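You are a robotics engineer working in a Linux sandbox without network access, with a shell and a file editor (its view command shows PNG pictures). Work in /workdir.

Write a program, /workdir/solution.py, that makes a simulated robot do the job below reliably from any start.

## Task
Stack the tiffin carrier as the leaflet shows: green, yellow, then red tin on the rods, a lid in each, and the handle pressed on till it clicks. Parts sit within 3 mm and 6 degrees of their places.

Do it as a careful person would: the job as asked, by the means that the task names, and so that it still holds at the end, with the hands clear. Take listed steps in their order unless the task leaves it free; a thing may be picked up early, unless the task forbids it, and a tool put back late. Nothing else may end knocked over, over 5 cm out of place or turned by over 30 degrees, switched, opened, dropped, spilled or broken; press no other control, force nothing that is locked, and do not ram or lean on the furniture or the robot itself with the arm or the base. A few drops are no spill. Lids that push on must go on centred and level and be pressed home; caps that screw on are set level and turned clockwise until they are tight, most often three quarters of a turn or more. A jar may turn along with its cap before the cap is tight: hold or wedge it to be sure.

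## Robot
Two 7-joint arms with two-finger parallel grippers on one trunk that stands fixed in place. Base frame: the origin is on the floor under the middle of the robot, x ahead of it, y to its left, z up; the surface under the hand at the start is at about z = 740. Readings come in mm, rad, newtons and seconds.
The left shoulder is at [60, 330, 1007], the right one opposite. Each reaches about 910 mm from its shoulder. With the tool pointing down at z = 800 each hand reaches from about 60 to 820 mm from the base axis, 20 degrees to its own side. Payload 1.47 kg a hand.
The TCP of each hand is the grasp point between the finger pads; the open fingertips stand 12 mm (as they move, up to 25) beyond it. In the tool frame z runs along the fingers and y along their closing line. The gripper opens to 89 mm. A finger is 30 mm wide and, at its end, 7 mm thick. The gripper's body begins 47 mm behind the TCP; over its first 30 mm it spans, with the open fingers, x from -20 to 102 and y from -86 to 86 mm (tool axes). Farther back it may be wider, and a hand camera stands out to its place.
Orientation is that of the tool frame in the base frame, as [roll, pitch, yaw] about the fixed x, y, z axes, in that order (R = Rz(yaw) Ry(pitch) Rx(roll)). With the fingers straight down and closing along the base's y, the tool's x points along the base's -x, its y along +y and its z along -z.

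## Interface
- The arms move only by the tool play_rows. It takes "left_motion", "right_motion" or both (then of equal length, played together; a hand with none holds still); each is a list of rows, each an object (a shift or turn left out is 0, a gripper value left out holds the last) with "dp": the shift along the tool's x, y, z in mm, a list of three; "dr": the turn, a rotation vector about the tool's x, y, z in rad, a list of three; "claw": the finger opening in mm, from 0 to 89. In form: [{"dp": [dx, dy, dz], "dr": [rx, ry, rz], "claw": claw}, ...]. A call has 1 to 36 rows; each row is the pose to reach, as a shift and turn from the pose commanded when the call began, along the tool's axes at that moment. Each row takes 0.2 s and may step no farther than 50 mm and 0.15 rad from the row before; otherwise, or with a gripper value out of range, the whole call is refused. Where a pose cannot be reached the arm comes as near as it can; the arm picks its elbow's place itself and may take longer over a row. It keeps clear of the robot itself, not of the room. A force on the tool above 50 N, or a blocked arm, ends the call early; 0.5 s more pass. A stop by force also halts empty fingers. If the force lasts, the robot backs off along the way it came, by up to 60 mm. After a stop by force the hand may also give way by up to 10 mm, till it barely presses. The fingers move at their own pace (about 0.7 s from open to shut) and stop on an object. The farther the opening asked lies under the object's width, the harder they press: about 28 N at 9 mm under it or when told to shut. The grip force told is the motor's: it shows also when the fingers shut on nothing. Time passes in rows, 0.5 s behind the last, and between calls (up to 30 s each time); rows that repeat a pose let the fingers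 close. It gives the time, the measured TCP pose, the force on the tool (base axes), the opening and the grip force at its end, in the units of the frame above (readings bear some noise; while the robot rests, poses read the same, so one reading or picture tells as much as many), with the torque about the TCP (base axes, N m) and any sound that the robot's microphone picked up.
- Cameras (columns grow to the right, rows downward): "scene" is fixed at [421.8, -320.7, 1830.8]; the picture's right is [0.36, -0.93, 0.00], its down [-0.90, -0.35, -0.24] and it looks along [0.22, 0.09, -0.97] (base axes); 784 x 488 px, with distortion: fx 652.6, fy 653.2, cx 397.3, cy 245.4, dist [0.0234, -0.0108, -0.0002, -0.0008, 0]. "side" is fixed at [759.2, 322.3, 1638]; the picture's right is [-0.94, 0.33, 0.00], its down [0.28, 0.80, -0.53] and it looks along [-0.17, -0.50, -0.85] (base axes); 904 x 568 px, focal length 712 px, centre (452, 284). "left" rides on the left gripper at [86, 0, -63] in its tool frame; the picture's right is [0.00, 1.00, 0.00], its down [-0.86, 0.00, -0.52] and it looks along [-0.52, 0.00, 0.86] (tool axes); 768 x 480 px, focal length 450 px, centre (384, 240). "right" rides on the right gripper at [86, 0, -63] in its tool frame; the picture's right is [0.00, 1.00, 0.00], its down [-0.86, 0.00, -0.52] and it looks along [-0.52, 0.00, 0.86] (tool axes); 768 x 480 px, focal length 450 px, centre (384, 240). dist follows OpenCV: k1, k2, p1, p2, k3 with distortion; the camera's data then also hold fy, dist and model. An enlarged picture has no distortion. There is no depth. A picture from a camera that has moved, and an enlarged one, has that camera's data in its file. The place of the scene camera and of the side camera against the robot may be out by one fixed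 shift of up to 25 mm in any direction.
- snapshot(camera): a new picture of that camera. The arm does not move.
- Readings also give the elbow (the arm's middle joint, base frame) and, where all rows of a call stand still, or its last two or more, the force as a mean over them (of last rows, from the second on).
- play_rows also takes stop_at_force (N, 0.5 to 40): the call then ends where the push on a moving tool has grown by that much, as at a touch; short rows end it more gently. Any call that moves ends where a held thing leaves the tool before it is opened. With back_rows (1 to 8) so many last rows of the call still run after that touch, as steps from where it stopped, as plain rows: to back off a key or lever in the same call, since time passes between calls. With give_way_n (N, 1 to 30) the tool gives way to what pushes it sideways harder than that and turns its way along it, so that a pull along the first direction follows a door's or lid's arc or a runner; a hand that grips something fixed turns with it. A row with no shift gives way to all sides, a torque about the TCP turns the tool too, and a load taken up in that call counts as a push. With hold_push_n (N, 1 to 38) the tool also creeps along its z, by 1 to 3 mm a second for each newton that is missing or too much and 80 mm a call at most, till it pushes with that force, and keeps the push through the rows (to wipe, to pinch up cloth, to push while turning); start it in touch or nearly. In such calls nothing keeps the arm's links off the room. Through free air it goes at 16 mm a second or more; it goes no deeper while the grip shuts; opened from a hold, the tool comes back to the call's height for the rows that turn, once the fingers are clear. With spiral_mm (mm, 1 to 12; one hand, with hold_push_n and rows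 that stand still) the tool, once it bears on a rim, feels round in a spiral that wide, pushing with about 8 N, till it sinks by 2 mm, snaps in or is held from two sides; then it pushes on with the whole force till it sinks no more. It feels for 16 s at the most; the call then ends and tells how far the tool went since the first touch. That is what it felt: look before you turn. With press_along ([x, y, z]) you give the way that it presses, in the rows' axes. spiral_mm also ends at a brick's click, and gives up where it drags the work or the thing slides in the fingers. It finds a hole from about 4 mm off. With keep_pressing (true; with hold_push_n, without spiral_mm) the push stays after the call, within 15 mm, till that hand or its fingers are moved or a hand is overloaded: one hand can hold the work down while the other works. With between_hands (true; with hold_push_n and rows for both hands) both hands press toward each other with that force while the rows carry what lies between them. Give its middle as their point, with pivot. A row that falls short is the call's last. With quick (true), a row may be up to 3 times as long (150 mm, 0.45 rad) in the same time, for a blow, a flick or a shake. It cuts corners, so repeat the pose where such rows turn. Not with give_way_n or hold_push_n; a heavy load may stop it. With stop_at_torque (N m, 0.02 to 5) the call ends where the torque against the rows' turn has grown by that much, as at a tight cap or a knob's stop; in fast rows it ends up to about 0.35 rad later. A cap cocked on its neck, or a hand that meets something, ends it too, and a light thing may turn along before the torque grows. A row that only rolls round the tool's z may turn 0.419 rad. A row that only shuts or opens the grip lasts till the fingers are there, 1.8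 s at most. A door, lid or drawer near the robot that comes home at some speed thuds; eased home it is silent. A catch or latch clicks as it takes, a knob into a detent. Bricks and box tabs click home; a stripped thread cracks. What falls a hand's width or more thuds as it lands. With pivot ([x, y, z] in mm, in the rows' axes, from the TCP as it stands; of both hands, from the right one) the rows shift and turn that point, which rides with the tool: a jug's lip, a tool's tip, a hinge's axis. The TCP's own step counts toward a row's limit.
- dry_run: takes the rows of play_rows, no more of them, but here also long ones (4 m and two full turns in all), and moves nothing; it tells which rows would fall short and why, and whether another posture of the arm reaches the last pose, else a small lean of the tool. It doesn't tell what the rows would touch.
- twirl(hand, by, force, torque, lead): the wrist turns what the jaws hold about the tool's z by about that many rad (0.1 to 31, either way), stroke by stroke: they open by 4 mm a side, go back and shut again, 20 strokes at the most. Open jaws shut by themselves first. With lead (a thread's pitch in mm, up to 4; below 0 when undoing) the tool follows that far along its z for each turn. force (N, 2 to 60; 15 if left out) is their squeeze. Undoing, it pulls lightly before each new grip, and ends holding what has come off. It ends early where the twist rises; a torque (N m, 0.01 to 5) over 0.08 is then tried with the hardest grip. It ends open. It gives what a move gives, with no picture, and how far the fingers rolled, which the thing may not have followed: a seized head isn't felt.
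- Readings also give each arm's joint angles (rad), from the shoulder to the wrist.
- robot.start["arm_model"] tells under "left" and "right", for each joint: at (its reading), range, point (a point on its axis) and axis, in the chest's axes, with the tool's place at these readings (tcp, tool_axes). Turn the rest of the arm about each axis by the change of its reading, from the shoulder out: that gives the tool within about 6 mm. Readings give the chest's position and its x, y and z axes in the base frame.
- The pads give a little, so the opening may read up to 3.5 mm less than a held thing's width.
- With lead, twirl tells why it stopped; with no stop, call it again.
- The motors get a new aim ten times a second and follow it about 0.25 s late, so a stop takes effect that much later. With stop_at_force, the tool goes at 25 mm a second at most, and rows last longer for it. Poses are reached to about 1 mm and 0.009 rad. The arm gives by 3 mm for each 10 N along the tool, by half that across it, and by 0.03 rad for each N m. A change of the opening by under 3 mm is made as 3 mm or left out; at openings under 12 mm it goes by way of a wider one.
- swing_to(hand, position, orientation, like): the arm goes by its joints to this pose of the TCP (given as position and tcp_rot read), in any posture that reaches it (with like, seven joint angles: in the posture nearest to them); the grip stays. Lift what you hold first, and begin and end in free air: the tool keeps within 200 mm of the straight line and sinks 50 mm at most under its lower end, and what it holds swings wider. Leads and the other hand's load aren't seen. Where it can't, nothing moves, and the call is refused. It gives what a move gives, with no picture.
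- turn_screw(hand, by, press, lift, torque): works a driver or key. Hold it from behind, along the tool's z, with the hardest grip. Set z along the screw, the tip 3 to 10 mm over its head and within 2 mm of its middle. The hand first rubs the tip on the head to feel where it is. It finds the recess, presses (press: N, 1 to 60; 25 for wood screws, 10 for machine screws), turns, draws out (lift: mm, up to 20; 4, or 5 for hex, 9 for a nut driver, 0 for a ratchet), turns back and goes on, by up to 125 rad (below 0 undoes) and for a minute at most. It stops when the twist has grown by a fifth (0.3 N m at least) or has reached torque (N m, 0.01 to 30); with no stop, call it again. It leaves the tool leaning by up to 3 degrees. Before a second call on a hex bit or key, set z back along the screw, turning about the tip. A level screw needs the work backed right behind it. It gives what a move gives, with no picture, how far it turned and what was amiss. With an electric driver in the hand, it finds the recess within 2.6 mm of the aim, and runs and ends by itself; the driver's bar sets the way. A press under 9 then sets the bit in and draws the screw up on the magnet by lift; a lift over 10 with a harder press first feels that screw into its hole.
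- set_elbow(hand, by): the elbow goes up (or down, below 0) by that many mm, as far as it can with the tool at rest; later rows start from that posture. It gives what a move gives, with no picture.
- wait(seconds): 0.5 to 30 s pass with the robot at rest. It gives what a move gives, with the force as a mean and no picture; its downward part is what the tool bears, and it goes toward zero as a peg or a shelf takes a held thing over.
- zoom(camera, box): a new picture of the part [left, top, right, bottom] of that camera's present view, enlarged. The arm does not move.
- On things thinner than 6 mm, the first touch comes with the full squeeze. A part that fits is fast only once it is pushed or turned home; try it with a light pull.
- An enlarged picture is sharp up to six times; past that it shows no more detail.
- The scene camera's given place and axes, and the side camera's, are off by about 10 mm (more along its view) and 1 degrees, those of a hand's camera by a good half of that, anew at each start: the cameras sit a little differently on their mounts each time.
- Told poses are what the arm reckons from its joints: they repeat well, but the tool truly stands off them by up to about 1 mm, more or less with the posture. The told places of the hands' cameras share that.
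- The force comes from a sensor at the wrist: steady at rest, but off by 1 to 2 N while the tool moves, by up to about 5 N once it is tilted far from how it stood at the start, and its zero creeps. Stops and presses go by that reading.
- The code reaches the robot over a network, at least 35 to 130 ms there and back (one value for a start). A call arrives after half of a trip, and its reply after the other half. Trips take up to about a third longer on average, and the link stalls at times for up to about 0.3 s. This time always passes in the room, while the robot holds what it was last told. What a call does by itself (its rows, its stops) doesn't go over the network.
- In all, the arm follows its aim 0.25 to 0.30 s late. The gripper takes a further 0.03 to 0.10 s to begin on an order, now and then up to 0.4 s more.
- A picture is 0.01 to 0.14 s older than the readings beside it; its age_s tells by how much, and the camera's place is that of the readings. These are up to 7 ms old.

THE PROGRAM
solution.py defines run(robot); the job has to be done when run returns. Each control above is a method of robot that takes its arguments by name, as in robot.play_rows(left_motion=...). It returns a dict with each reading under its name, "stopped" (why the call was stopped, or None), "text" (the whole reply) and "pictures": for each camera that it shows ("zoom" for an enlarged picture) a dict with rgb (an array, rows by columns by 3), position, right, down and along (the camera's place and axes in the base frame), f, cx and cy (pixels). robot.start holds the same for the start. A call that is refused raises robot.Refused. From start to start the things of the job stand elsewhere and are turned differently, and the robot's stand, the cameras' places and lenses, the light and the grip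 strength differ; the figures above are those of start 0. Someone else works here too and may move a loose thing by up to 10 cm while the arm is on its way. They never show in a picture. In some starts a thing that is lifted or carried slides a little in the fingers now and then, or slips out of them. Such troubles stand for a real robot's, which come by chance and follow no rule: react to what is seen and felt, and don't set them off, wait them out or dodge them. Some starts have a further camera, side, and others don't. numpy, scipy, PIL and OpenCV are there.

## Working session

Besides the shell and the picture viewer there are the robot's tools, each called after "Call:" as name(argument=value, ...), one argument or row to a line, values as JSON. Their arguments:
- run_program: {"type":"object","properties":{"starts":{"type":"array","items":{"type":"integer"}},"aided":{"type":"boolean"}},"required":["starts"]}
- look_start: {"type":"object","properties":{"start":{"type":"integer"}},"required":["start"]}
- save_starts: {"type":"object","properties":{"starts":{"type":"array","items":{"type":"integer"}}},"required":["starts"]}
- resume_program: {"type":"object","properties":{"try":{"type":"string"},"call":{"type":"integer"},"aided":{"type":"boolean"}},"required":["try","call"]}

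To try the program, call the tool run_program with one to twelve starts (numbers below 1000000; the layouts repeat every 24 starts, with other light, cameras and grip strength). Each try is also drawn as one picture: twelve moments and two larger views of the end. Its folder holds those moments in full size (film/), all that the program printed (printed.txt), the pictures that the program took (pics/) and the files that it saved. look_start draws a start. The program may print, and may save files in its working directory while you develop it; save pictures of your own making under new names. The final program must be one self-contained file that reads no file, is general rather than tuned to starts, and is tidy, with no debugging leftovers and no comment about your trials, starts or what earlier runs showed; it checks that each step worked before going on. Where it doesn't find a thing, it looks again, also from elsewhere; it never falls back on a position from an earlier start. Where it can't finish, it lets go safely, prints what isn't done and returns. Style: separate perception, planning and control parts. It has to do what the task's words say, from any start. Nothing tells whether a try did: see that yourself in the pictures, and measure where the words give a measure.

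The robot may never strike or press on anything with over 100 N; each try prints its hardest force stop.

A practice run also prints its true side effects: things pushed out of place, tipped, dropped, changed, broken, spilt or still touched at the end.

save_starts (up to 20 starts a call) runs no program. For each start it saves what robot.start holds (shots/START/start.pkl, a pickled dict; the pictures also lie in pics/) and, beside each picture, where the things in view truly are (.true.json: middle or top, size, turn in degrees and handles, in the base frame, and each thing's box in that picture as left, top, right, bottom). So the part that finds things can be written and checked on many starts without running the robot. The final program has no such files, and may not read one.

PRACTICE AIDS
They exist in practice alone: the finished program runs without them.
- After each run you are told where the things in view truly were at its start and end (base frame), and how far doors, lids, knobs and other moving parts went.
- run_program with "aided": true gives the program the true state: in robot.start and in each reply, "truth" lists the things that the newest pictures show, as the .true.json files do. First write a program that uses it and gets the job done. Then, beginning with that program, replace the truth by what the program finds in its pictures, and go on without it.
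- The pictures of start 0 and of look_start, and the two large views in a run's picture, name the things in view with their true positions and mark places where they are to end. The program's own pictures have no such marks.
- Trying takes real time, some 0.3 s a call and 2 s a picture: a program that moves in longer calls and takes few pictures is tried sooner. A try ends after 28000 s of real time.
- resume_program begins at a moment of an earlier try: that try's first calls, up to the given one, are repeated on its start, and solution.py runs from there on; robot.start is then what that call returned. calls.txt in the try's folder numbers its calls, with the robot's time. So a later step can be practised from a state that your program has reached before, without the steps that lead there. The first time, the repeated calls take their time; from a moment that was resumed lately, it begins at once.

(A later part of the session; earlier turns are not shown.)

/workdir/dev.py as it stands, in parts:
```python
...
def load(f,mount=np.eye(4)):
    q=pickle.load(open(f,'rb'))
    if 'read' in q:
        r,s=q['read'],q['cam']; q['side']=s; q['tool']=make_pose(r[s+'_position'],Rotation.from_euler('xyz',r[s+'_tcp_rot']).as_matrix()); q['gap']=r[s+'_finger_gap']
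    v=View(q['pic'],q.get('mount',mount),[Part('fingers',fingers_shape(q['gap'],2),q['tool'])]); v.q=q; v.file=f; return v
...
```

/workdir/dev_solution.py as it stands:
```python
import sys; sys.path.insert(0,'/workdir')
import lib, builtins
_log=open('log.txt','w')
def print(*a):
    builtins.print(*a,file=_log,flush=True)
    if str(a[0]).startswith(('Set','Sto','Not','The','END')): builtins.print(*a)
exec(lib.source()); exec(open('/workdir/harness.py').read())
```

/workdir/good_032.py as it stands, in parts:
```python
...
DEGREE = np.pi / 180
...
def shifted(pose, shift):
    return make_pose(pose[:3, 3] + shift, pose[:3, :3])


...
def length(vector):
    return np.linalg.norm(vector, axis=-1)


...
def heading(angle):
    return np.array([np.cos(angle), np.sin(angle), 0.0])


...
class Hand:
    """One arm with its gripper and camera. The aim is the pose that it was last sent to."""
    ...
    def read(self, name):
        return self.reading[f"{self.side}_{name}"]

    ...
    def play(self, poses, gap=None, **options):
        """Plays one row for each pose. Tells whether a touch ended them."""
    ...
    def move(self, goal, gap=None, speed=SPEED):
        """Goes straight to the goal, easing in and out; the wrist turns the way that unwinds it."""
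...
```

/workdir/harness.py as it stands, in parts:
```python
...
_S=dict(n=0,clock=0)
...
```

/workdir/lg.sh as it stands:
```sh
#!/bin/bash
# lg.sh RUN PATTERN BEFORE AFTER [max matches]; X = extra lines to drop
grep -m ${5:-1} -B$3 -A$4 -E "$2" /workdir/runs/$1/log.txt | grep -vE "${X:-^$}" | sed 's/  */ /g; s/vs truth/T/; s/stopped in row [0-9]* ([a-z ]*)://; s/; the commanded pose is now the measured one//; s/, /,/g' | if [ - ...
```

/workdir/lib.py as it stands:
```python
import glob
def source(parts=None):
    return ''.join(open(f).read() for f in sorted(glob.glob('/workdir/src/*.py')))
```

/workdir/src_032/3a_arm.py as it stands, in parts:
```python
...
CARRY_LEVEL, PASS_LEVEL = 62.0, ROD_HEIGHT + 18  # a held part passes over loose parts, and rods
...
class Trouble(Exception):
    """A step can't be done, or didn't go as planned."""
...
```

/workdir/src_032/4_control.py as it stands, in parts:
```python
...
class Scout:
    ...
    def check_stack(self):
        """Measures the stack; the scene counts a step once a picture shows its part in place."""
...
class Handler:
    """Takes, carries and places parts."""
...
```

Call:
run_program(
  starts=[2400,4825,7250,9675,12100,14525,16950,19375,21800,24225,26650,29075],
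)

```text
start 2400: the program ran to its end; ended at 490 s after 245 calls; force stops 0; side effects: none; picture: runs/034_start2400/film.png
truly, at the start (base frame, mm): tiffin frame middle [567.0, -147.0, 827.0], turned 6.0 degrees; green tin middle [442.0, -379.0, 764.0], turned 65.0 degrees; tin lid middle [669.0, 89.0, 748.0], turned -75.0 degrees; yellow tin middle [529.0, 29.0, 764.0], turned 85.0 degrees; tin lid middle [701.0, -405.0, 748.0], turned -1.0 degrees; red tin middle [830.0, -571.0, 764.0], turned 104.0 degrees; tin lid middle [747.0, -100.0, 748.0], turned -110.0 degrees; tiffin handle middle [739.0, -223.0, 750.0], turned -169.0 degrees
truly, at the end (base frame, mm): tiffin frame middle [567.0, -147.0, 827.0], turned 7.0 degrees; green tin middle [568.0, -147.0, 769.0], turned 7.0 degrees; tin lid middle [568.0, -147.0, 886.0], turned -83.0 degrees; yellow tin middle [568.0, -147.0, 819.0], turned 7.0 degrees; tin lid middle [568.0, -147.0, 786.0], turned 33.0 degrees; red tin middle [567.0, -148.0, 869.0], turned -174.0 degrees; tin lid middle [568.0, -147.0, 836.0], turned -118.0 degrees; tiffin handle middle [567.0, -147.0, 920.0], turned -173.0 degrees
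Setback: the part left the fingers.
Setback: the part left the fingers.
The carrier is stacked and its handle has clicked.

start 4825: the program ran to its end; ended at 552 s after 246 calls; force stops 0; side effects: none; picture: runs/034_start4825/film.png
truly, at the start (base frame, mm): tiffin frame middle [553.0, -190.0, 827.0], turned 108.0 degrees; green tin middle [570.0, -376.0, 764.0], turned -85.0 degrees; tin lid middle [719.0, 150.0, 748.0], turned 81.0 degrees; yellow tin middle [490.0, 114.0, 764.0], turned 156.0 degrees; tin lid middle [734.0, -353.0, 748.0], turned 148.0 degrees; red tin middle [484.0, -568.0, 764.0], turned -152.0 degrees; tin lid middle [663.0, 7.0, 748.0], turned -75.0 degrees; tiffin handle middle [770.0, -153.0, 764.0], turned -113.0 degrees
truly, at the end (base frame, mm): tiffin frame middle [553.0, -191.0, 827.0], turned 107.0 degrees; green tin middle [554.0, -192.0, 769.0], turned -73.0 degrees; tin lid middle [555.0, -192.0, 886.0], turned 65.0 degrees; yellow tin middle [553.0, -192.0, 819.0], turned 107.0 degrees; tin lid middle [554.0, -191.0, 786.0], turned -120.0 degrees; red tin middle [554.0, -192.0, 869.0], turned 108.0 degrees; tin lid middle [554.0, -192.0, 836.0], turned -133.0 degrees; tiffin handle middle [553.0, -191.0, 920.0], turned 107.0 degrees
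The carrier is stacked and its handle has clicked.

start 7250: the program ran to its end; ended at 555 s after 257 calls; force stops 0; side effects: none; picture: runs/034_start7250/film.png
truly, at the start (base frame, mm): tiffin frame middle [538.0, -191.0, 827.0], turned 112.0 degrees; green tin middle [547.0, -411.0, 764.0], turned -16.0 degrees; tin lid middle [487.0, 225.0, 748.0], turned 113.0 degrees; yellow tin middle [581.0, 29.0, 764.0], turned 3.0 degrees; tin lid middle [700.0, -244.0, 748.0], turned -90.0 degrees; red tin middle [730.0, -420.0, 764.0], turned -117.0 degrees; tin lid middle [740.0, 109.0, 748.0], turned -70.0 degrees; tiffin handle middle [747.0, -77.0, 750.0], turned -76.0 degrees
truly, at the end (base frame, mm): tiffin frame middle [538.0, -191.0, 827.0], turned 111.0 degrees; green tin middle [538.0, -190.0, 769.0], turned -69.0 degrees; tin lid middle [540.0, -192.0, 836.0], turned -23.0 degrees; yellow tin middle [539.0, -192.0, 819.0], turned -70.0 degrees; tin lid middle [539.0, -191.0, 786.0], turned -111.0 degrees; red tin middle [539.0, -191.0, 869.0], turned 111.0 degrees; tin lid middle [540.0, -190.0, 886.0], turned -79.0 degrees; tiffin handle middle [538.0, -191.0, 920.0], turned -69.0 degrees
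The carrier is stacked and its handle has clicked.

start 9675: the program ran to its end; ended at 542 s after 245 calls; force stops 0; side effects: none; picture: runs/034_start9675/film.png
truly, at the start (base frame, mm): tiffin frame middle [711.0, -39.0, 827.0], turned -99.0 degrees; green tin middle [499.0, -120.0, 764.0], turned -35.0 degrees; tin lid middle [682.0, 325.0, 748.0], turned 40.0 degrees; yellow tin middle [521.0, 49.0, 764.0], turned 3.0 degrees; tin lid middle [767.0, -235.0, 748.0], turned 134.0 degrees; red tin middle [650.0, -391.0, 764.0], turned -14.0 degrees; tin lid middle [709.0, 131.0, 748.0], turned 27.0 degrees; tiffin handle middle [834.0, 10.0, 764.0], turned -111.0 degrees
truly, at the end (base frame, mm): tiffin frame middle [712.0, -37.0, 827.0], turned -98.0 degrees; green tin middle [712.0, -37.0, 769.0], turned 82.0 degrees; tin lid middle [711.0, -36.0, 886.0], turned -17.0 degrees; yellow tin middle [712.0, -38.0, 819.0], turned 82.0 degrees; tin lid middle [711.0, -37.0, 786.0], turned -174.0 degrees; red tin middle [711.0, -36.0, 869.0], turned 82.0 degrees; tin lid middle [712.0, -38.0, 836.0], turned -12.0 degrees; tiffin handle middle [712.0, -37.0, 920.0], turned -98.0 degrees
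The carrier is stacked and its handle has clicked.

start 12100: the program ran to its end; ended at 501 s after 238 calls; force stops 0; side effects: none; picture: runs/034_start12100/film.png
truly, at the start (base frame, mm): tiffin frame middle [661.0, -184.0, 827.0], turned 8.0 degrees; green tin middle [530.0, -364.0, 764.0], turned -86.0 degrees; tin lid middle [599.0, 184.0, 748.0], turned -88.0 degrees; yellow tin middle [421.0, 34.0, 764.0], turned -115.0 degrees; tin lid middle [465.0, -162.0, 748.0], turned 74.0 degrees; red tin middle [540.0, -559.0, 764.0], turned -1.0 degrees; tin lid middle [697.0, 17.0, 748.0], turned 13.0 degrees; tiffin handle middle [788.0, -153.0, 764.0], turned -99.0 degrees
truly, at the end (base frame, mm): tiffin frame middle [664.0, -186.0, 827.0], turned 8.0 degrees; green tin middle [663.0, -185.0, 769.0], turned 9.0 degrees; tin lid middle [666.0, -185.0, 886.0], turned -117.0 degrees; yellow tin middle [665.0, -186.0, 819.0], turned -171.0 degrees; tin lid middle [662.0, -185.0, 786.0], turned 82.0 degrees; red tin middle [664.0, -186.0, 869.0], turned 9.0 degrees; tin lid middle [665.0, -185.0, 836.0], turned -9.0 degrees; tiffin handle middle [664.0, -186.0, 920.0], turned 8.0 degrees
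Setback: the part left the fingers.
Setback: the green tin has moved.
The carrier is stacked and its handle has clicked.

start 14525: the program ran to its end; ended at 551 s after 250 calls; force stops 0; side effects: none; picture: runs/034_start14525/film.png
truly, at the start (base frame, mm): tiffin frame middle [609.0, -75.0, 827.0], turned -171.0 degrees; green tin middle [538.0, -253.0, 764.0], turned -16.0 degrees; tin lid middle [737.0, 300.0, 748.0], turned 2.0 degrees; yellow tin middle [460.0, 164.0, 764.0], turned -158.0 degrees; tin lid middle [803.0, -394.0, 748.0], turned 176.0 degrees; red tin middle [638.0, -534.0, 764.0], turned -144.0 degrees; tin lid middle [731.0, 78.0, 748.0], turned 168.0 degrees; tiffin handle middle [744.0, -110.0, 764.0], turned -105.0 degrees
truly, at the end (base frame, mm): tiffin frame middle [610.0, -75.0, 827.0], turned -172.0 degrees; green tin middle [611.0, -75.0, 769.0], turned 8.0 degrees; tin lid middle [610.0, -75.0, 886.0], turned -119.0 degrees; yellow tin middle [610.0, -75.0, 819.0], turned -173.0 degrees; tin lid middle [612.0, -75.0, 786.0], turned -146.0 degrees; red tin middle [610.0, -75.0, 869.0], turned -172.0 degrees; tin lid middle [611.0, -75.0, 836.0], turned 161.0 degrees; tiffin handle middle [610.0, -75.0, 920.0], turned -172.0 degrees
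Setback: the part left the fingers.
Setback: the lid has moved.
The carrier is stacked and its handle has clicked.

start 16950: the program ran to its end; ended at 625 s after 297 calls; force stops 0; side effects: none; picture: runs/034_start16950/film.png
truly, at the start (base frame, mm): tiffin frame middle [679.0, -81.0, 827.0], turned -150.0 degrees; green tin middle [549.0, -287.0, 764.0], turned -63.0 degrees; tin lid middle [723.0, 291.0, 748.0], turned -7.0 degrees; yellow tin middle [531.0, 95.0, 764.0], turned -4.0 degrees; tin lid middle [753.0, -283.0, 748.0], turned 0.0 degrees; red tin middle [721.0, -503.0, 764.0], turned -12.0 degrees; tin lid middle [681.0, 76.0, 748.0], turned -93.0 degrees; tiffin handle middle [422.0, -90.0, 750.0], turned -55.0 degrees
truly, at the end (base frame, mm): tiffin frame middle [680.0, -80.0, 827.0], turned -150.0 degrees; green tin middle [680.0, -81.0, 769.0], turned 30.0 degrees; tin lid middle [680.0, -80.0, 886.0], turned -63.0 degrees; yellow tin middle [681.0, -81.0, 819.0], turned 30.0 degrees; tin lid middle [681.0, -82.0, 786.0], turned -61.0 degrees; red tin middle [680.0, -80.0, 869.0], turned 31.0 degrees; tin lid middle [681.0, -81.0, 836.0], turned -108.0 degrees; tiffin handle middle [680.0, -80.0, 920.0], turned 29.0 degrees
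Setback: the part left the fingers.
Setback: the part left the fingers.
Setback: the lid has moved.
Setback: the part left the fingers.
The carrier is stacked and its handle has clicked.

start 19375: the program ran to its end; ended at 707 s after 336 calls; force stops 0; side effects: none; picture: runs/034_start19375/film.png
truly, at the start (base frame, mm): tiffin frame middle [614.0, -113.0, 827.0], turned -89.0 degrees; green tin middle [421.0, -201.0, 764.0], turned -61.0 degrees; tin lid middle [844.0, 270.0, 748.0], turned -20.0 degrees; yellow tin middle [557.0, 69.0, 764.0], turned -78.0 degrees; tin lid middle [717.0, -331.0, 748.0], turned -114.0 degrees; red tin middle [687.0, -546.0, 764.0], turned -72.0 degrees; tin lid middle [732.0, 126.0, 748.0], turned -89.0 degrees; tiffin handle middle [728.0, -83.0, 750.0], turned -100.0 degrees
truly, at the end (base frame, mm): tiffin frame middle [616.0, -113.0, 827.0], turned -90.0 degrees; green tin middle [617.0, -112.0, 769.0], turned 90.0 degrees; tin lid middle [617.0, -112.0, 886.0], turned -125.0 degrees; yellow tin middle [616.0, -111.0, 819.0], turned -89.0 degrees; tin lid middle [617.0, -112.0, 786.0], turned -54.0 degrees; red tin middle [616.0, -112.0, 869.0], turned 90.0 degrees; tin lid middle [616.0, -111.0, 836.0], turned -117.0 degrees; tiffin handle middle [616.0, -113.0, 920.0], turned -90.0 degrees
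Setback: the green tin has moved.
Setback: the part left the fingers.
Setback: the part left the fingers.
Setback: the part left the fingers.
Setback: the part left the fingers.
Setback: the left hand didn't arrive: stopped in row 1 (left hand): the held thing left the tool; the commanded pose is now the measured one.
The carrier is stacked and its handle has clicked.

start 21800: the program ran to its end; ended at 589 s after 276 calls; force stops 0; side effects: none; picture: runs/034_start21800/film.png
truly, at the start (base frame, mm): tiffin frame middle [623.0, -68.0, 827.0], turned -173.0 degrees; green tin middle [447.0, -150.0, 764.0], turned -61.0 degrees; tin lid middle [682.0, 382.0, 748.0], turned -46.0 degrees; yellow tin middle [480.0, 155.0, 764.0], turned 114.0 degrees; tin lid middle [660.0, -445.0, 748.0], turned 33.0 degrees; red tin middle [467.0, -460.0, 764.0], turned 95.0 degrees; tin lid middle [707.0, 111.0, 748.0], turned -168.0 degrees; tiffin handle middle [765.0, -71.0, 750.0], turned 77.0 degrees
truly, at the end (base frame, mm): tiffin frame middle [623.0, -68.0, 827.0], turned -174.0 degrees; green tin middle [624.0, -68.0, 769.0], turned -174.0 degrees; tin lid middle [624.0, -68.0, 886.0], turned -126.0 degrees; yellow tin middle [623.0, -67.0, 819.0], turned 7.0 degrees; tin lid middle [625.0, -67.0, 786.0], turned 69.0 degrees; red tin middle [624.0, -68.0, 869.0], turned -174.0 degrees; tin lid middle [623.0, -65.0, 836.0], turned -177.0 degrees; tiffin handle middle [623.0, -68.0, 920.0], turned 6.0 degrees
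Setback: the green tin has moved.
The carrier is stacked and its handle has clicked.

start 24225: the program ran to its end; ended at 511 s after 241 calls; force stops 0; side effects: none; picture: runs/034_start24225/film.png
truly, at the start (base frame, mm): tiffin frame middle [631.0, -105.0, 827.0], turned -89.0 degrees; green tin middle [432.0, -213.0, 764.0], turned -66.0 degrees; tin lid middle [630.0, 272.0, 748.0], turned -129.0 degrees; yellow tin middle [431.0, -34.0, 764.0], turned -177.0 degrees; tin lid middle [717.0, -267.0, 748.0], turned -62.0 degrees; red tin middle [758.0, -529.0, 764.0], turned 9.0 degrees; tin lid middle [718.0, 63.0, 748.0], turned 144.0 degrees; tiffin handle middle [611.0, -406.0, 750.0], turned 17.0 degrees
truly, at the end (base frame, mm): tiffin frame middle [630.0, -104.0, 827.0], turned -89.0 degrees; green tin middle [630.0, -104.0, 769.0], turned 92.0 degrees; tin lid middle [630.0, -104.0, 886.0], turned 169.0 degrees; yellow tin middle [631.0, -104.0, 819.0], turned -88.0 degrees; tin lid middle [630.0, -104.0, 786.0], turned -15.0 degrees; red tin middle [630.0, -104.0, 869.0], turned 92.0 degrees; tin lid middle [631.0, -104.0, 836.0], turned -169.0 degrees; tiffin handle middle [630.0, -104.0, 920.0], turned 91.0 degrees
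The carrier is stacked and its handle has clicked.

start 26650: the program ran to its end; ended at 562 s after 270 calls; force stops 0; side effects: none; picture: runs/034_start26650/film.png
truly, at the start (base frame, mm): tiffin frame middle [563.0, -34.0, 827.0], turned 8.0 degrees; green tin middle [482.0, -240.0, 764.0], turned -9.0 degrees; tin lid middle [688.0, 342.0, 748.0], turned 73.0 degrees; yellow tin middle [482.0, 167.0, 764.0], turned 10.0 degrees; tin lid middle [764.0, -256.0, 748.0], turned -160.0 degrees; red tin middle [756.0, -478.0, 764.0], turned 22.0 degrees; tin lid middle [713.0, 162.0, 748.0], turned -70.0 degrees; tiffin handle middle [731.0, -77.0, 750.0], turned 37.0 degrees
truly, at the end (base frame, mm): tiffin frame middle [563.0, -34.0, 827.0], turned 7.0 degrees; green tin middle [564.0, -34.0, 769.0], turned 7.0 degrees; tin lid middle [563.0, -34.0, 886.0], turned 48.0 degrees; yellow tin middle [564.0, -34.0, 819.0], turned 7.0 degrees; tin lid middle [564.0, -34.0, 786.0], turned -153.0 degrees; red tin middle [564.0, -34.0, 869.0], turned 8.0 degrees; tin lid middle [564.0, -33.0, 836.0], turned -134.0 degrees; tiffin handle middle [563.0, -34.0, 920.0], turned 7.0 degrees
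The carrier is stacked and its handle has clicked.

start 29075: the program ran to its end; ended at 551 s after 266 calls; force stops 0; side effects: none; picture: runs/034_start29075/film.png
truly, at the start (base frame, mm): tiffin frame middle [526.0, -178.0, 827.0], turned -4.0 degrees; green tin middle [515.0, -401.0, 764.0], turned -96.0 degrees; tin lid middle [748.0, 159.0, 748.0], turned -7.0 degrees; yellow tin middle [576.0, 29.0, 764.0], turned 58.0 degrees; tin lid middle [689.0, -412.0, 748.0], turned 175.0 degrees; red tin middle [729.0, -577.0, 764.0], turned 179.0 degrees; tin lid middle [742.0, -13.0, 748.0], turned -105.0 degrees; tiffin handle middle [727.0, -173.0, 750.0], turned 82.0 degrees
truly, at the end (base frame, mm): tiffin frame middle [527.0, -178.0, 827.0], turned -5.0 degrees; green tin middle [527.0, -178.0, 769.0], turned -5.0 degrees; tin lid middle [527.0, -178.0, 886.0], turned -10.0 degrees; yellow tin middle [527.0, -178.0, 819.0], turned -6.0 degrees; tin lid middle [528.0, -178.0, 786.0], turned -160.0 degrees; red tin middle [527.0, -178.0, 869.0], turned 175.0 degrees; tin lid middle [527.0, -178.0, 836.0], turned -80.0 degrees; tiffin handle middle [527.0, -178.0, 920.0], turned -5.0 degrees
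Setback: the part left the fingers.
Setback: the right hand didn't arrive: stopped in row 1 (right hand): the held thing left the tool; the commanded pose is now the measured one.
Setback: the part left the fingers.
Setback: the lid has moved.
The carrier is stacked and its handle has clicked.
```

Call:
run_program(
  starts=[31500,33925,36350,38775,41200,43625,46050,48475,50900,53325,55750,58175],
)

```text
start 31500: the program ran to its end; ended at 723 s after 339 calls; force stops 0; side effects: none; picture: runs/035_start31500/film.png
truly, at the start (base frame, mm): tiffin frame middle [581.0, -147.0, 827.0], turned -95.0 degrees; green tin middle [489.0, -322.0, 764.0], turned -10.0 degrees; tin lid middle [638.0, 179.0, 748.0], turned 12.0 degrees; yellow tin middle [473.0, 35.0, 764.0], turned 109.0 degrees; tin lid middle [733.0, -346.0, 748.0], turned -114.0 degrees; red tin middle [550.0, -501.0, 764.0], turned -164.0 degrees; tin lid middle [735.0, 47.0, 748.0], turned -178.0 degrees; tiffin handle middle [726.0, -165.0, 750.0], turned -54.0 degrees
truly, at the end (base frame, mm): tiffin frame middle [581.0, -146.0, 827.0], turned -94.0 degrees; green tin middle [581.0, -146.0, 769.0], turned 86.0 degrees; tin lid middle [582.0, -145.0, 836.0], turned -16.0 degrees; yellow tin middle [581.0, -146.0, 819.0], turned 87.0 degrees; tin lid middle [581.0, -145.0, 786.0], turned -73.0 degrees; red tin middle [580.0, -145.0, 869.0], turned -94.0 degrees; tin lid middle [581.0, -145.0, 886.0], turned 167.0 degrees; tiffin handle middle [581.0, -146.0, 920.0], turned 86.0 degrees
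Setback: the part left the fingers.
Setback: the right hand didn't arrive: stopped in row 1 (right hand): the held thing left the tool; the commanded pose is now the measured one.
Setback: the part left the fingers.
Setback: the part left the fingers.
Setback: the part left the fingers.
The carrier is stacked and its handle has clicked.

start 33925: the program ran to its end; ended at 486 s after 239 calls; force stops 0; side effects: none; picture: runs/035_start33925/film.png
truly, at the start (base frame, mm): tiffin frame middle [519.0, -101.0, 827.0], turned 169.0 degrees; green tin middle [511.0, -306.0, 764.0], turned -78.0 degrees; tin lid middle [556.0, 260.0, 748.0], turned 167.0 degrees; yellow tin middle [512.0, 81.0, 764.0], turned 17.0 degrees; tin lid middle [690.0, -271.0, 748.0], turned -87.0 degrees; red tin middle [736.0, -433.0, 764.0], turned -1.0 degrees; tin lid middle [703.0, 81.0, 748.0], turned -126.0 degrees; tiffin handle middle [704.0, -98.0, 750.0], turned -156.0 degrees
truly, at the end (base frame, mm): tiffin frame middle [519.0, -101.0, 827.0], turned 168.0 degrees; green tin middle [520.0, -102.0, 769.0], turned -12.0 degrees; tin lid middle [520.0, -100.0, 886.0], turned 99.0 degrees; yellow tin middle [520.0, -101.0, 819.0], turned -13.0 degrees; tin lid middle [521.0, -101.0, 786.0], turned -54.0 degrees; red tin middle [520.0, -101.0, 869.0], turned -12.0 degrees; tin lid middle [520.0, -101.0, 836.0], turned -153.0 degrees; tiffin handle middle [519.0, -101.0, 920.0], turned 168.0 degrees
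The carrier is stacked and its handle has clicked.

start 36350: the program ran to its end; ended at 708 s after 330 calls; force stops 0; side effects: none; picture: runs/035_start36350/film.png
truly, at the start (base frame, mm): tiffin frame middle [577.0, -74.0, 827.0], turned -169.0 degrees; green tin middle [559.0, -266.0, 764.0], turned 161.0 degrees; tin lid middle [631.0, 312.0, 748.0], turned 160.0 degrees; yellow tin middle [627.0, 101.0, 764.0], turned -111.0 degrees; tin lid middle [745.0, -296.0, 748.0], turned -172.0 degrees; red tin middle [663.0, -463.0, 764.0], turned -123.0 degrees; tin lid middle [795.0, 79.0, 748.0], turned 48.0 degrees; tiffin handle middle [745.0, -91.0, 750.0], turned 91.0 degrees
truly, at the end (base frame, mm): tiffin frame middle [577.0, -74.0, 827.0], turned -169.0 degrees; green tin middle [578.0, -74.0, 769.0], turned -170.0 degrees; tin lid middle [579.0, -74.0, 886.0], turned 113.0 degrees; yellow tin middle [578.0, -74.0, 819.0], turned -169.0 degrees; tin lid middle [577.0, -73.0, 786.0], turned -99.0 degrees; red tin middle [578.0, -74.0, 869.0], turned -170.0 degrees; tin lid middle [578.0, -73.0, 836.0], turned 32.0 degrees; tiffin handle middle [577.0, -74.0, 920.0], turned 11.0 degrees
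Setback: the fingers missed the lid.
Setback: the part left the fingers.
The carrier is stacked and its handle has clicked.

start 38775: the program ran to its end; ended at 585 s after 283 calls; force stops 0; side effects: none; picture: runs/035_start38775/film.png
truly, at the start (base frame, mm): tiffin frame middle [525.0, -87.0, 827.0], turned 35.0 degrees; green tin middle [502.0, -301.0, 764.0], turned 131.0 degrees; tin lid middle [738.0, 333.0, 748.0], turned -103.0 degrees; yellow tin middle [568.0, 140.0, 764.0], turned 100.0 degrees; tin lid middle [687.0, -267.0, 748.0], turned -178.0 degrees; red tin middle [595.0, -489.0, 764.0], turned 16.0 degrees; tin lid middle [729.0, 127.0, 748.0], turned -70.0 degrees; tiffin handle middle [680.0, -54.0, 750.0], turned -111.0 degrees
truly, at the end (base frame, mm): tiffin frame middle [526.0, -86.0, 827.0], turned 34.0 degrees; green tin middle [527.0, -86.0, 769.0], turned -146.0 degrees; tin lid middle [527.0, -85.0, 886.0], turned -135.0 degrees; yellow tin middle [526.0, -85.0, 819.0], turned 35.0 degrees; tin lid middle [528.0, -86.0, 786.0], turned -174.0 degrees; red tin middle [526.0, -85.0, 869.0], turned 34.0 degrees; tin lid middle [527.0, -85.0, 836.0], turned -164.0 degrees; tiffin handle middle [526.0, -86.0, 920.0], turned -146.0 degrees
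Setback: the lid has moved.
The carrier is stacked and its handle has clicked.

start 41200: the program ran to its end; ended at 508 s after 243 calls; force stops 0; side effects: none; picture: runs/035_start41200/film.png
truly, at the start (base frame, mm): tiffin frame middle [524.0, -114.0, 827.0], turned -164.0 degrees; green tin middle [467.0, -310.0, 764.0], turned 11.0 degrees; tin lid middle [486.0, 246.0, 748.0], turned 13.0 degrees; yellow tin middle [603.0, 57.0, 764.0], turned -27.0 degrees; tin lid middle [695.0, -301.0, 748.0], turned -179.0 degrees; red tin middle [566.0, -531.0, 764.0], turned -135.0 degrees; tin lid middle [784.0, 196.0, 748.0], turned 128.0 degrees; tiffin handle middle [714.0, -116.0, 764.0], turned -122.0 degrees
truly, at the end (base frame, mm): tiffin frame middle [526.0, -114.0, 827.0], turned -163.0 degrees; green tin middle [526.0, -113.0, 769.0], turned 17.0 degrees; tin lid middle [527.0, -113.0, 836.0], turned -42.0 degrees; yellow tin middle [526.0, -114.0, 819.0], turned 17.0 degrees; tin lid middle [526.0, -112.0, 786.0], turned -132.0 degrees; red tin middle [526.0, -113.0, 869.0], turned -163.0 degrees; tin lid middle [526.0, -113.0, 886.0], turned 89.0 degrees; tiffin handle middle [526.0, -114.0, 920.0], turned -163.0 degrees
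The carrier is stacked and its handle has clicked.

start 43625: the program ran to its end; ended at 575 s after 276 calls; force stops 0; side effects: none; picture: runs/035_start43625/film.png
truly, at the start (base frame, mm): tiffin frame middle [602.0, -48.0, 827.0], turned 78.0 degrees; green tin middle [406.0, -148.0, 764.0], turned -147.0 degrees; tin lid middle [709.0, 335.0, 748.0], turned 162.0 degrees; yellow tin middle [454.0, 175.0, 764.0], turned 0.0 degrees; tin lid middle [730.0, -253.0, 748.0], turned -127.0 degrees; red tin middle [559.0, -441.0, 764.0], turned -80.0 degrees; tin lid middle [663.0, 174.0, 748.0], turned 139.0 degrees; tiffin handle middle [746.0, -21.0, 750.0], turned 68.0 degrees
truly, at the end (base frame, mm): tiffin frame middle [603.0, -49.0, 827.0], turned 79.0 degrees; green tin middle [604.0, -48.0, 769.0], turned -101.0 degrees; tin lid middle [604.0, -49.0, 886.0], turned 125.0 degrees; yellow tin middle [604.0, -50.0, 819.0], turned 78.0 degrees; tin lid middle [603.0, -48.0, 786.0], turned -85.0 degrees; red tin middle [603.0, -49.0, 869.0], turned 79.0 degrees; tin lid middle [604.0, -49.0, 836.0], turned 72.0 degrees; tiffin handle middle [603.0, -49.0, 920.0], turned 79.0 degrees
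The carrier is stacked and its handle has clicked.

start 46050: the program ran to its end; ended at 563 s after 261 calls; force stops 0; side effects: none; picture: runs/035_start46050/film.png
truly, at the start (base frame, mm): tiffin frame middle [534.0, -33.0, 827.0], turned -169.0 degrees; green tin middle [535.0, -234.0, 764.0], turned -42.0 degrees; tin lid middle [706.0, 38.0, 748.0], turned -39.0 degrees; yellow tin middle [422.0, 155.0, 764.0], turned -15.0 degrees; tin lid middle [760.0, -310.0, 748.0], turned 159.0 degrees; red tin middle [677.0, -502.0, 764.0], turned 39.0 degrees; tin lid middle [870.0, 130.0, 748.0], turned 18.0 degrees; tiffin handle middle [725.0, -155.0, 750.0], turned -3.0 degrees
truly, at the end (base frame, mm): tiffin frame middle [535.0, -33.0, 827.0], turned -170.0 degrees; green tin middle [536.0, -33.0, 769.0], turned 10.0 degrees; tin lid middle [536.0, -33.0, 836.0], turned -44.0 degrees; yellow tin middle [535.0, -33.0, 819.0], turned 10.0 degrees; tin lid middle [536.0, -33.0, 786.0], turned 169.0 degrees; red tin middle [535.0, -32.0, 869.0], turned 10.0 degrees; tin lid middle [535.0, -32.0, 886.0], turned -12.0 degrees; tiffin handle middle [535.0, -33.0, 920.0], turned 10.0 degrees
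Setback: the green tin has moved.
The carrier is stacked and its handle has clicked.

start 48475: the program ran to its end; ended at 485 s after 228 calls; force stops 0; side effects: none; picture: runs/035_start48475/film.png
truly, at the start (base frame, mm): tiffin frame middle [640.0, -103.0, 827.0], turned 148.0 degrees; green tin middle [564.0, -297.0, 764.0], turned -45.0 degrees; tin lid middle [779.0, 262.0, 748.0], turned 128.0 degrees; yellow tin middle [380.0, 70.0, 764.0], turned 128.0 degrees; tin lid middle [757.0, -322.0, 748.0], turned 152.0 degrees; red tin middle [688.0, -530.0, 764.0], turned -76.0 degrees; tin lid middle [712.0, 71.0, 748.0], turned 57.0 degrees; tiffin handle middle [800.0, -110.0, 764.0], turned -92.0 degrees
truly, at the end (base frame, mm): tiffin frame middle [640.0, -104.0, 827.0], turned 147.0 degrees; green tin middle [641.0, -104.0, 769.0], turned -33.0 degrees; tin lid middle [640.0, -104.0, 886.0], turned 68.0 degrees; yellow tin middle [640.0, -103.0, 819.0], turned -32.0 degrees; tin lid middle [641.0, -104.0, 786.0], turned 179.0 degrees; red tin middle [640.0, -104.0, 869.0], turned -33.0 degrees; tin lid middle [639.0, -104.0, 836.0], turned 10.0 degrees; tiffin handle middle [640.0, -104.0, 920.0], turned 147.0 degrees
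The carrier is stacked and its handle has clicked.

start 50900: the program ran to its end; ended at 668 s after 310 calls; force stops 0; side effects: none; picture: runs/035_start50900/film.png
truly, at the start (base frame, mm): tiffin frame middle [529.0, -12.0, 827.0], turned -171.0 degrees; green tin middle [566.0, -222.0, 764.0], turned 150.0 degrees; tin lid middle [614.0, 313.0, 748.0], turned -87.0 degrees; yellow tin middle [560.0, 157.0, 764.0], turned -9.0 degrees; tin lid middle [737.0, -225.0, 748.0], turned -70.0 degrees; red tin middle [616.0, -393.0, 764.0], turned 163.0 degrees; tin lid middle [749.0, 188.0, 748.0], turned -85.0 degrees; tiffin handle middle [740.0, 26.0, 750.0], turned -103.0 degrees
truly, at the end (base frame, mm): tiffin frame middle [530.0, -12.0, 827.0], turned -171.0 degrees; green tin middle [531.0, -12.0, 769.0], turned -172.0 degrees; tin lid middle [531.0, -12.0, 836.0], turned -118.0 degrees; yellow tin middle [531.0, -12.0, 819.0], turned 8.0 degrees; tin lid middle [531.0, -12.0, 786.0], turned -62.0 degrees; red tin middle [531.0, -12.0, 869.0], turned -172.0 degrees; tin lid middle [532.0, -12.0, 886.0], turned -129.0 degrees; tiffin handle middle [530.0, -12.0, 920.0], turned -171.0 degrees
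Setback: the green tin has moved.
Setback: the part left the fingers.
Setback: the part left the fingers.
The carrier is stacked and its handle has clicked.

start 53325: the program ran to its end; ended at 575 s after 263 calls; force stops 0; side effects: none; picture: runs/035_start53325/film.png
truly, at the start (base frame, mm): tiffin frame middle [574.0, -1.0, 827.0], turned 79.0 degrees; green tin middle [488.0, -229.0, 764.0], turned -6.0 degrees; tin lid middle [694.0, 331.0, 748.0], turned 5.0 degrees; yellow tin middle [525.0, 202.0, 764.0], turned 144.0 degrees; tin lid middle [783.0, -269.0, 748.0], turned 84.0 degrees; red tin middle [616.0, -410.0, 764.0], turned -175.0 degrees; tin lid middle [730.0, 86.0, 748.0], turned 83.0 degrees; tiffin handle middle [742.0, -97.0, 750.0], turned -89.0 degrees
truly, at the end (base frame, mm): tiffin frame middle [574.0, 0.0, 827.0], turned 80.0 degrees; green tin middle [574.0, 1.0, 769.0], turned 80.0 degrees; tin lid middle [575.0, 1.0, 886.0], turned -44.0 degrees; yellow tin middle [574.0, 0.0, 819.0], turned 81.0 degrees; tin lid middle [574.0, 1.0, 786.0], turned 133.0 degrees; red tin middle [574.0, 1.0, 869.0], turned -100.0 degrees; tin lid middle [575.0, 1.0, 836.0], turned 117.0 degrees; tiffin handle middle [574.0, 0.0, 920.0], turned -100.0 degrees
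The carrier is stacked and its handle has clicked.

start 55750: the program ran to its end; ended at 569 s after 270 calls; force stops 0; side effects: none; picture: runs/035_start55750/film.png
truly, at the start (base frame, mm): tiffin frame middle [516.0, -110.0, 827.0], turned -82.0 degrees; green tin middle [424.0, -304.0, 764.0], turned -161.0 degrees; tin lid middle [722.0, 268.0, 748.0], turned -166.0 degrees; yellow tin middle [529.0, 74.0, 764.0], turned -126.0 degrees; tin lid middle [618.0, -320.0, 748.0], turned -78.0 degrees; red tin middle [672.0, -557.0, 764.0], turned -172.0 degrees; tin lid middle [755.0, 106.0, 748.0], turned -81.0 degrees; tiffin handle middle [716.0, -78.0, 750.0], turned -121.0 degrees
truly, at the end (base frame, mm): tiffin frame middle [516.0, -110.0, 827.0], turned -81.0 degrees; green tin middle [516.0, -110.0, 769.0], turned -81.0 degrees; tin lid middle [517.0, -111.0, 886.0], turned 118.0 degrees; yellow tin middle [517.0, -109.0, 819.0], turned -81.0 degrees; tin lid middle [517.0, -109.0, 786.0], turned -25.0 degrees; red tin middle [516.0, -110.0, 869.0], turned -81.0 degrees; tin lid middle [517.0, -109.0, 836.0], turned -113.0 degrees; tiffin handle middle [516.0, -110.0, 920.0], turned -81.0 degrees
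The carrier is stacked and its handle has clicked.

start 58175: the program ran to its end; ended at 527 s after 253 calls; force stops 0; side effects: none; picture: runs/035_start58175/film.png
truly, at the start (base frame, mm): tiffin frame middle [644.0, -124.0, 827.0], turned -87.0 degrees; green tin middle [434.0, -291.0, 764.0], turned -59.0 degrees; tin lid middle [781.0, 286.0, 748.0], turned -62.0 degrees; yellow tin middle [521.0, 60.0, 764.0], turned -102.0 degrees; tin lid middle [694.0, -347.0, 748.0], turned -87.0 degrees; red tin middle [623.0, -484.0, 764.0], turned -1.0 degrees; tin lid middle [666.0, 62.0, 748.0], turned -76.0 degrees; tiffin handle middle [817.0, -170.0, 750.0], turned 25.0 degrees
truly, at the end (base frame, mm): tiffin frame middle [645.0, -123.0, 827.0], turned -87.0 degrees; green tin middle [645.0, -123.0, 769.0], turned 93.0 degrees; tin lid middle [644.0, -123.0, 886.0], turned -131.0 degrees; yellow tin middle [644.0, -123.0, 819.0], turned -87.0 degrees; tin lid middle [645.0, -123.0, 786.0], turned -39.0 degrees; red tin middle [644.0, -123.0, 869.0], turned 94.0 degrees; tin lid middle [645.0, -123.0, 836.0], turned -43.0 degrees; tiffin handle middle [645.0, -123.0, 920.0], turned 93.0 degrees
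Setback: the yellow tin has moved.
The carrier is stacked and its handle has clicked.
```

```bash
cd /workdir && cmp solution.py good_032.py && cat > solution.py <<'EOF'
def run(robot):
    r=robot.snapshot(camera='scene')
    for t in r['truth']: print(t['name'],t['centre'],t.get('yaw'),t.get('tilt'))
    print(r['truth'][2])
EOF
cp solution.py probe_truth.py; tail -1 runs/034_start21800/calls.txt
```

```text
276 589.3 s play_rows
```

Call:
resume_program(
  try="034_start21800",
  call=275,
  aided=true,
)

```text
start 21800: the program ran to its end; ended at 585 s after 1 calls; force stops 0; side effects: none; picture: runs/036_start21800/film.png
truly, at the start (base frame, mm): tiffin frame middle [623.0, -68.0, 827.0], turned -173.0 degrees; green tin middle [447.0, -150.0, 764.0], turned -61.0 degrees; tin lid middle [682.0, 382.0, 748.0], turned -46.0 degrees; yellow tin middle [480.0, 155.0, 764.0], turned 114.0 degrees; tin lid middle [660.0, -445.0, 748.0], turned 33.0 degrees; red tin middle [467.0, -460.0, 764.0], turned 95.0 degrees; tin lid middle [707.0, 111.0, 748.0], turned -168.0 degrees; tiffin handle middle [765.0, -71.0, 750.0], turned 77.0 degrees
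truly, at the end (base frame, mm): tiffin frame middle [623.0, -68.0, 827.0], turned -174.0 degrees; green tin middle [624.0, -68.0, 769.0], turned -174.0 degrees; tin lid middle [624.0, -68.0, 886.0], turned -126.0 degrees; yellow tin middle [623.0, -67.0, 819.0], turned 7.0 degrees; tin lid middle [625.0, -67.0, 786.0], turned 69.0 degrees; red tin middle [624.0, -68.0, 869.0], turned -174.0 degrees; tin lid middle [623.0, -65.0, 836.0], turned -177.0 degrees; tiffin handle middle [623.0, -68.0, 920.0], turned 6.0 degrees; leaflet middle [956.0, -106.0, 873.0], turned -92.0 degrees
tiffin frame [623.0, -68.0, 827.0] -174.0 0
green tin [624.0, -68.0, 769.0] -174.0 0
tin lid [624.0, -68.0, 886.0] -126.0 0
yellow tin [623.0, -67.0, 819.0] 7.0 0
tin lid [625.0, -67.0, 786.0] 69.0 0
red tin [624.0, -68.0, 869.0] -174.0 0
tin lid [623.0, -65.0, 836.0] -177.0 0
tiffin handle [623.0, -68.0, 920.0] 6.0 0
leaflet [956.0, -106.0, 873.0] -92.0 0
{'name': 'tin lid', 'centre': [624.0, -68.0, 886.0], 'size': [104.0, 104.0, 17.0], 'yaw': -126.0, 'tilt': 0, 'foot_top_z': [878.0, 895.0]}
```

```bash
cd /workdir && cp good_032.py solution.py
```

```text
(no output)
```

```bash
cd /workdir && cat > t_off.py <<'EOF'
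import glob,pickle,numpy as np
np.set_printoptions(precision=2,suppress=True,linewidth=160)
M=[];T=[]
for d in sorted(glob.glob('runs/02[6-9]_*')+glob.glob('runs/031_*')):
    f=sorted(glob.glob(d+'/*check_stack.pkl'))
    if not f: continue
    r=pickle.load(open(f[-1],'rb'))
    if len(r['stacked'])<7: continue
    M.append([(r['stack'][:3,:3]@p[:3,3])[:2] for n,p in r['stacked']])
    t=[x for x in r['truth'] if x['name']!='leaflet']
    fr=[x for x in t if 'frame' in x['name']][0]; o=sorted((x for x in t if x is not fr),key=lambda x:x['centre'][2])
    if len(o)==7: T.append([np.subtract(x['centre'],fr['centre'])[:2] for x in o])
for n,A in (('measured',M),('true',T)):
    A=np.array(A); print(n,len(A)); print(' mean',A.mean(0).T); print(' sd',A.std(0).T); print(' max',np.linalg.norm(A,axis=2).max(0))
    D=A[:,1:6:2]-A[:,0:6:2]; print(' lid-tin',D.mean((0,1)),np.sort(np.linalg.norm(D,axis=2).ravel())[[len(A)*3//2,-10,-5,-3,-2,-1]])
EOF
python t_off.py; W=150 X="LOOK|SEEN|carry|travel" ./lg.sh 031_start39 "PICK step 1" 0 38
```

```text
measured 25
 mean [[ 0.09  0.2  -0.11  0.19 -0.19 -0.04 -0.57]
 [-0.09 -0.11 -0.11  0.13 -0.16  0.   -0.47]]
 sd [[0.27 0.45 0.39 0.6  0.64 0.82 0.7 ]
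 [0.27 0.48 0.42 0.67 0.54 0.74 0.55]]
 max [0.87 1.7  1.23 1.98 1.67 2.26 2.37]
 lid-tin [0.19 0.13] [0.41 0.83 1.13 1.22 1.59 1.6 ]
true 25
 mean [[0.24 0.96 0.28 0.64 0.2  0.4  0.  ]
 [0.08 0.28 0.16 0.52 0.36 0.44 0.  ]]
 sd [[0.65 0.72 0.45 0.62 0.49 0.8  0.  ]
 [0.69 0.83 0.73 0.7  0.56 0.8  0.  ]]
 max [1.41 2.24 2.   2.24 1.41 2.83 0.  ]
 lid-tin [0.43 0.21] [1.   1.41 1.41 1.41 1.41 2.24]
PICK step 1 right lid [ 687. -267. 740.] cost 0.0
 104.5 r pick.move [686.9,-267.1,803.1] F [0.4,0.1,0.1] gap 32.0 
 FIT measure_part lid 0.93 moved [-0.7 -0.1 -0. -0.2 0.4 0. ] T [-0.5 0. -0.2] yaw 0.0 tilt 0.1/0
 105.9 r pick.move [686.4,-267.3,794.5] F [0.0,0.1,0.0] gap 32.0 
 110.3 r pick.feel [687.4,-267.1,767.7] F [0.0,-0.2,1.0] gap 32.0  TOUCH 
 111.5 r pick.move [686.2,-266.7,769.9] F [0.0,0.2,0.1] gap 32.0 
 112.5 r pick.grip [686.2,-266.8,769.7] F [0.2,0.1,-0.2] gap 18.0 
 118.2 r put_on.lift_over_rods.move [566.0,-245.8,960.5] F [0.0,0.1,-0.4] gap 18.0 
 120.4 r put_on.lift_over_rods.move [526.1,-85.3,960.1] F [-0.1,-0.2,-0.5] gap 18.0 
 FIT line_up lid 0.86 moved [ 1.1 0.1 -1.6 0.1 -0.2 0. ] T [-0.7 0.8 0.3] yaw 0.0 tilt 0.8/1
 FIT line_up frame 0.87 moved [-0.1 -0.3 -0.2 -0. -0.1 0. ] T [-0.3 0.8 -0.2] yaw 0.2 tilt 0.4/0
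 121.9 r put_on.line_up.move [524.5,-86.3,961.9] F [0.4,0.1,-0.3] gap 18.0 
 129.8 r put_on.feel [524.1,-86.6,830.3] F [0.1,0.1,-0.1] gap 18.0 
 FIT line_up lid 0.85 moved [ 1.1 0.4 -1.5 0.1 -0.3 -0. ] T [-0.8 0.8 -0.4] yaw 0.0 tilt 0.4/0
 FIT line_up frame 0.89 moved [-0.9 0.1 -0.8 0.2 0.2 0.1] T [-0.7 0.8 -0.8] yaw 0.2 tilt 0.3/0
 131.2 r put_on.line_up.move [524.1,-86.6,829.3] F [0.0,-0.2,0.1] gap 18.0 
 135.0 r put_on.seat.feel [525.7,-86.3,807.9] F [-1.8,-1.1,5.5] gap 18.0 
 135.8 r put_on.let_go.release [525.8,-86.3,807.9] F [-1.0,-0.7,2.4] gap 18.0 
 136.8 r let_go.release.grip [525.6,-86.4,806.9] F [0.0,0.0,0.1] gap 31.6 
 139.2 r let_go.release.move [525.2,-86.6,842.3] F [0.3,0.1,0.0] gap 31.6 
 142.0 r release.rise.move [525.6,-86.4,963.6] F [-0.2,0.1,0.0] gap 31.6 
 FIT measure_stack frame 0.89 moved [ 1.2 0.6 0.5 0.2 -0.6 0. ] T [0.7 1.3 0.4] yaw 0.2 tilt 0.7/0
 FIT measure_stack frame 0.81 moved [-0.3 0. -0. 0. 0. 0. ] T [0.4 1.3 0.4] yaw 0.2 tilt 0.7/0
 FIT measure_stack lid 0.93 moved [ 0.3 -0. -0.6 -0.1 0.3 -0. ] T [0.4 1.4 0.4] yaw 0.0 tilt 0.3/0
 FIT measure_stack lid 0.93 moved [ 0.5 0.1 -0. 0. -0. 0. ] T [0.5 1.4 0.9] yaw 0.0 tilt 0.7/0
PICK step 2 right yellow tin [568. 139. 740.] cost 0.0
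```

```bash
cd /workdir && grep -n " 135.8 s" runs/031_start39/calls.txt; (cat good_032.py; cat <<'EOF'
def run(robot):
    h=Hand(robot,'right'); np.set_printoptions(precision=2,suppress=True)
    h.play([shifted(h.aim,Z*.6)])
    for a in (25,205,70,250,115,295,160,340):
        d=heading(a*DEGREE); h.move(shifted(h.aim,d*9),speed=8); L=[];T=[]
        for n in range(14):
            h.play([shifted(h.aim,d*.71)])
            t=robot.snapshot(camera='right')['truth']; c=lambda x:np.array(x['centre'])
            fr=c([x for x in t if 'frame' in x['name']][0]); tin=c([x for x in t if 'green' in x['name']][0]); lid=min((c(x) for x in t if 'lid' in x['name']),key=lambda p:length(p-tin))
            L.append((lid-fr)[:2]); T.append((tin-fr)[:2])
        print(a,'lid',np.mean(L,0),length(np.mean(L,0)).round(2),'tin',np.mean(T,0),length(np.mean(T,0)).round(2),'z',lid[2],h.read('ft_force'))
EOF
) > solution.py
```

```text
63:63 135.8 s play_rows
```

Call:
resume_program(
  try="031_start39",
  call=63,
  aided=true,
)

```text
start 39: the program ran to its end; ended at 249 s after 233 calls; force stops 0; side effects: tin lid is still touched; picture: runs/037_start39/film.png
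truly, at the start (base frame, mm): tiffin frame middle [525.0, -87.0, 827.0], turned 35.0 degrees; green tin middle [502.0, -301.0, 764.0], turned 131.0 degrees; tin lid middle [738.0, 333.0, 748.0], turned -103.0 degrees; yellow tin middle [568.0, 140.0, 764.0], turned 100.0 degrees; tin lid middle [687.0, -267.0, 748.0], turned -178.0 degrees; red tin middle [595.0, -489.0, 764.0], turned 16.0 degrees; tin lid middle [729.0, 127.0, 748.0], turned -70.0 degrees; tiffin handle middle [680.0, -54.0, 750.0], turned -111.0 degrees
truly, at the end (base frame, mm): tiffin frame middle [524.0, -86.0, 827.0], turned 30.0 degrees; green tin middle [525.0, -86.0, 769.0], turned -150.0 degrees; tin lid middle [738.0, 333.0, 748.0], turned -103.0 degrees; yellow tin middle [568.0, 140.0, 764.0], turned 100.0 degrees; tin lid middle [527.0, -86.0, 788.0], turned -168.0 degrees; red tin middle [595.0, -489.0, 764.0], turned 16.0 degrees; tin lid middle [729.0, 127.0, 748.0], turned -70.0 degrees; tiffin handle middle [680.0, -54.0, 750.0], turned -111.0 degrees; leaflet middle [945.0, -48.0, 873.0], turned -89.0 degrees
25 lid [ 1.36 -0.07] 1.36 tin [ 0.43 -0.43] 0.61 z 788.0 [-1.7, -0.5, -0.3]
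205 lid [-2.29 -1.36] 2.66 tin [-1.21 -0.79] 1.45 z 788.0 [0.1, 0.4, -0.4]
70 lid [0.64 2.64] 2.72 tin [0.21 1.07] 1.09 z 788.0 [-1.1, -1.2, -0.4]
250 lid [-0.86 -2.64] 2.78 tin [-0.43 -1.29] 1.36 z 788.0 [0.5, 1.0, -0.9]
115 lid [-1.71  2.14] 2.74 tin [-1.  1.] 1.41 z 788.0 [0.9, -0.7, -0.6]
295 lid [ 1.36 -2.43] 2.78 tin [ 0.71 -1.  ] 1.23 z 788.0 [-0.9, 0.4, -0.6]
160 lid [-2.79  0.5 ] 2.83 tin [-1.21 -0.07] 1.22 z 788.0 [1.1, -0.2, -0.2]
340 lid [ 2.36 -0.86] 2.51 tin [ 1.14 -0.29] 1.18 z 788.0 [0.0, 0.0, -0.2]
```

```bash
cd /workdir && cp good_032.py solution.py
```

```text
(no output)
```

```bash
cd /workdir && cat inject.py exp2.py
```

```text
# dev only: opens the fingers on the way over the stack, to see how parts land
_rng=np.random.default_rng(int(_time.time()*1000)%2**31)
_po=Handler.put_on; _pl=Hand.play
def _put(self,goal):
    _S['inject']=_rng.random()<_S.get('rate',{}).get(self.load.part.kind,.5) and _S.get('drops',0)<_S.get('most',99); _S['goal']=goal@self.load.grasp.pose
    try: return _po(self,goal)
    finally: _S['inject']=False
_put.__name__='w'; Handler.put_on=_put
def _play(self,poses,gap=None,**o):
    if _S.get('inject') and apart(poses[-1],_S['goal'])<3 and apart(poses[0],_S['goal'])>60:
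        _S['inject']=False; _S['drops']=_S.get('drops',0)+1
        d=_rng.choice([_rng.uniform(0,25),_rng.uniform(10,110)]); w=unit((poses[0][:3,3]-poses[-1][:3,3])*(X+Y)); at=shifted(poses[-1],w*d)
        self.move(at); print(f'INJECT {_S["job"].handler.load.part.name} step {_S["job"].scene.steps} at {d:.0f}')
        _pl(self,[self.aim],self.gap+8); _pl(self,[self.aim]*3,0)
        if not self.holding: raise Trouble('it was let fall')
        poses=[p for p in poses if apart(p,poses[-1])<=d]
    return _pl(self,poses,gap,**o)
_play.__name__='w'; Hand.play=_play
# after a drop: say where the part lies
_eh=Handler.empty_hands
def _e(self):
    r=_eh(self)
    if _S.get('drops',0)>_S.get('seen',0):
        _S['seen']=_S['drops']; name=STEPS[self.scene.steps].name; c=self.scene.stack.pose
        def dropped(tw,h): _S["job"].scout.look_at(apply(c,Z*50),h,twist=tw,slant=.52)
        dropped(0,1100); T={(t['name'],*t['centre']):t for t in _S['truth']}
        print('The drop:',name,self.scene.steps,[(np.round(apply(inverse(c),t['centre'])).astype(int).tolist(),round(t['yaw']-bearing(c[:3,0])/DEGREE),t['tilt']) for t in T.values() if name in t['name'] and all(length(p.middle-t['centre'])>25 for p in self.scene.loose+[s.at(c@s.pose) for s in self.scene.stacked] if p.name==name)])
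    return r
_e.__name__='w'; Handler.empty_hands=_e
_S['rate']={'tin':.35,'lid':.4,'handle':.6}
```

```bash
cd /workdir && cat > exp3.py <<'EOF'
_S['rate']={'tin':.2,'lid':.3,'handle':.4}; _S['most']=2
_lu=Handler.line_up; _done=set()
def _u(self,place,level):
    k=self.load.part.kind
    if k not in _done and level<PASS_LEVEL: _done.add(k); raise Trouble('injected, holding the '+k)
    return _lu(self,place,level)
_u.__name__='w'; Handler.line_up=_u
EOF
(cat dev_solution.py; echo "exec(open('/workdir/inject.py').read()); exec(open('/workdir/exp3.py').read())") > solution.py
```

```text
(no output)
```

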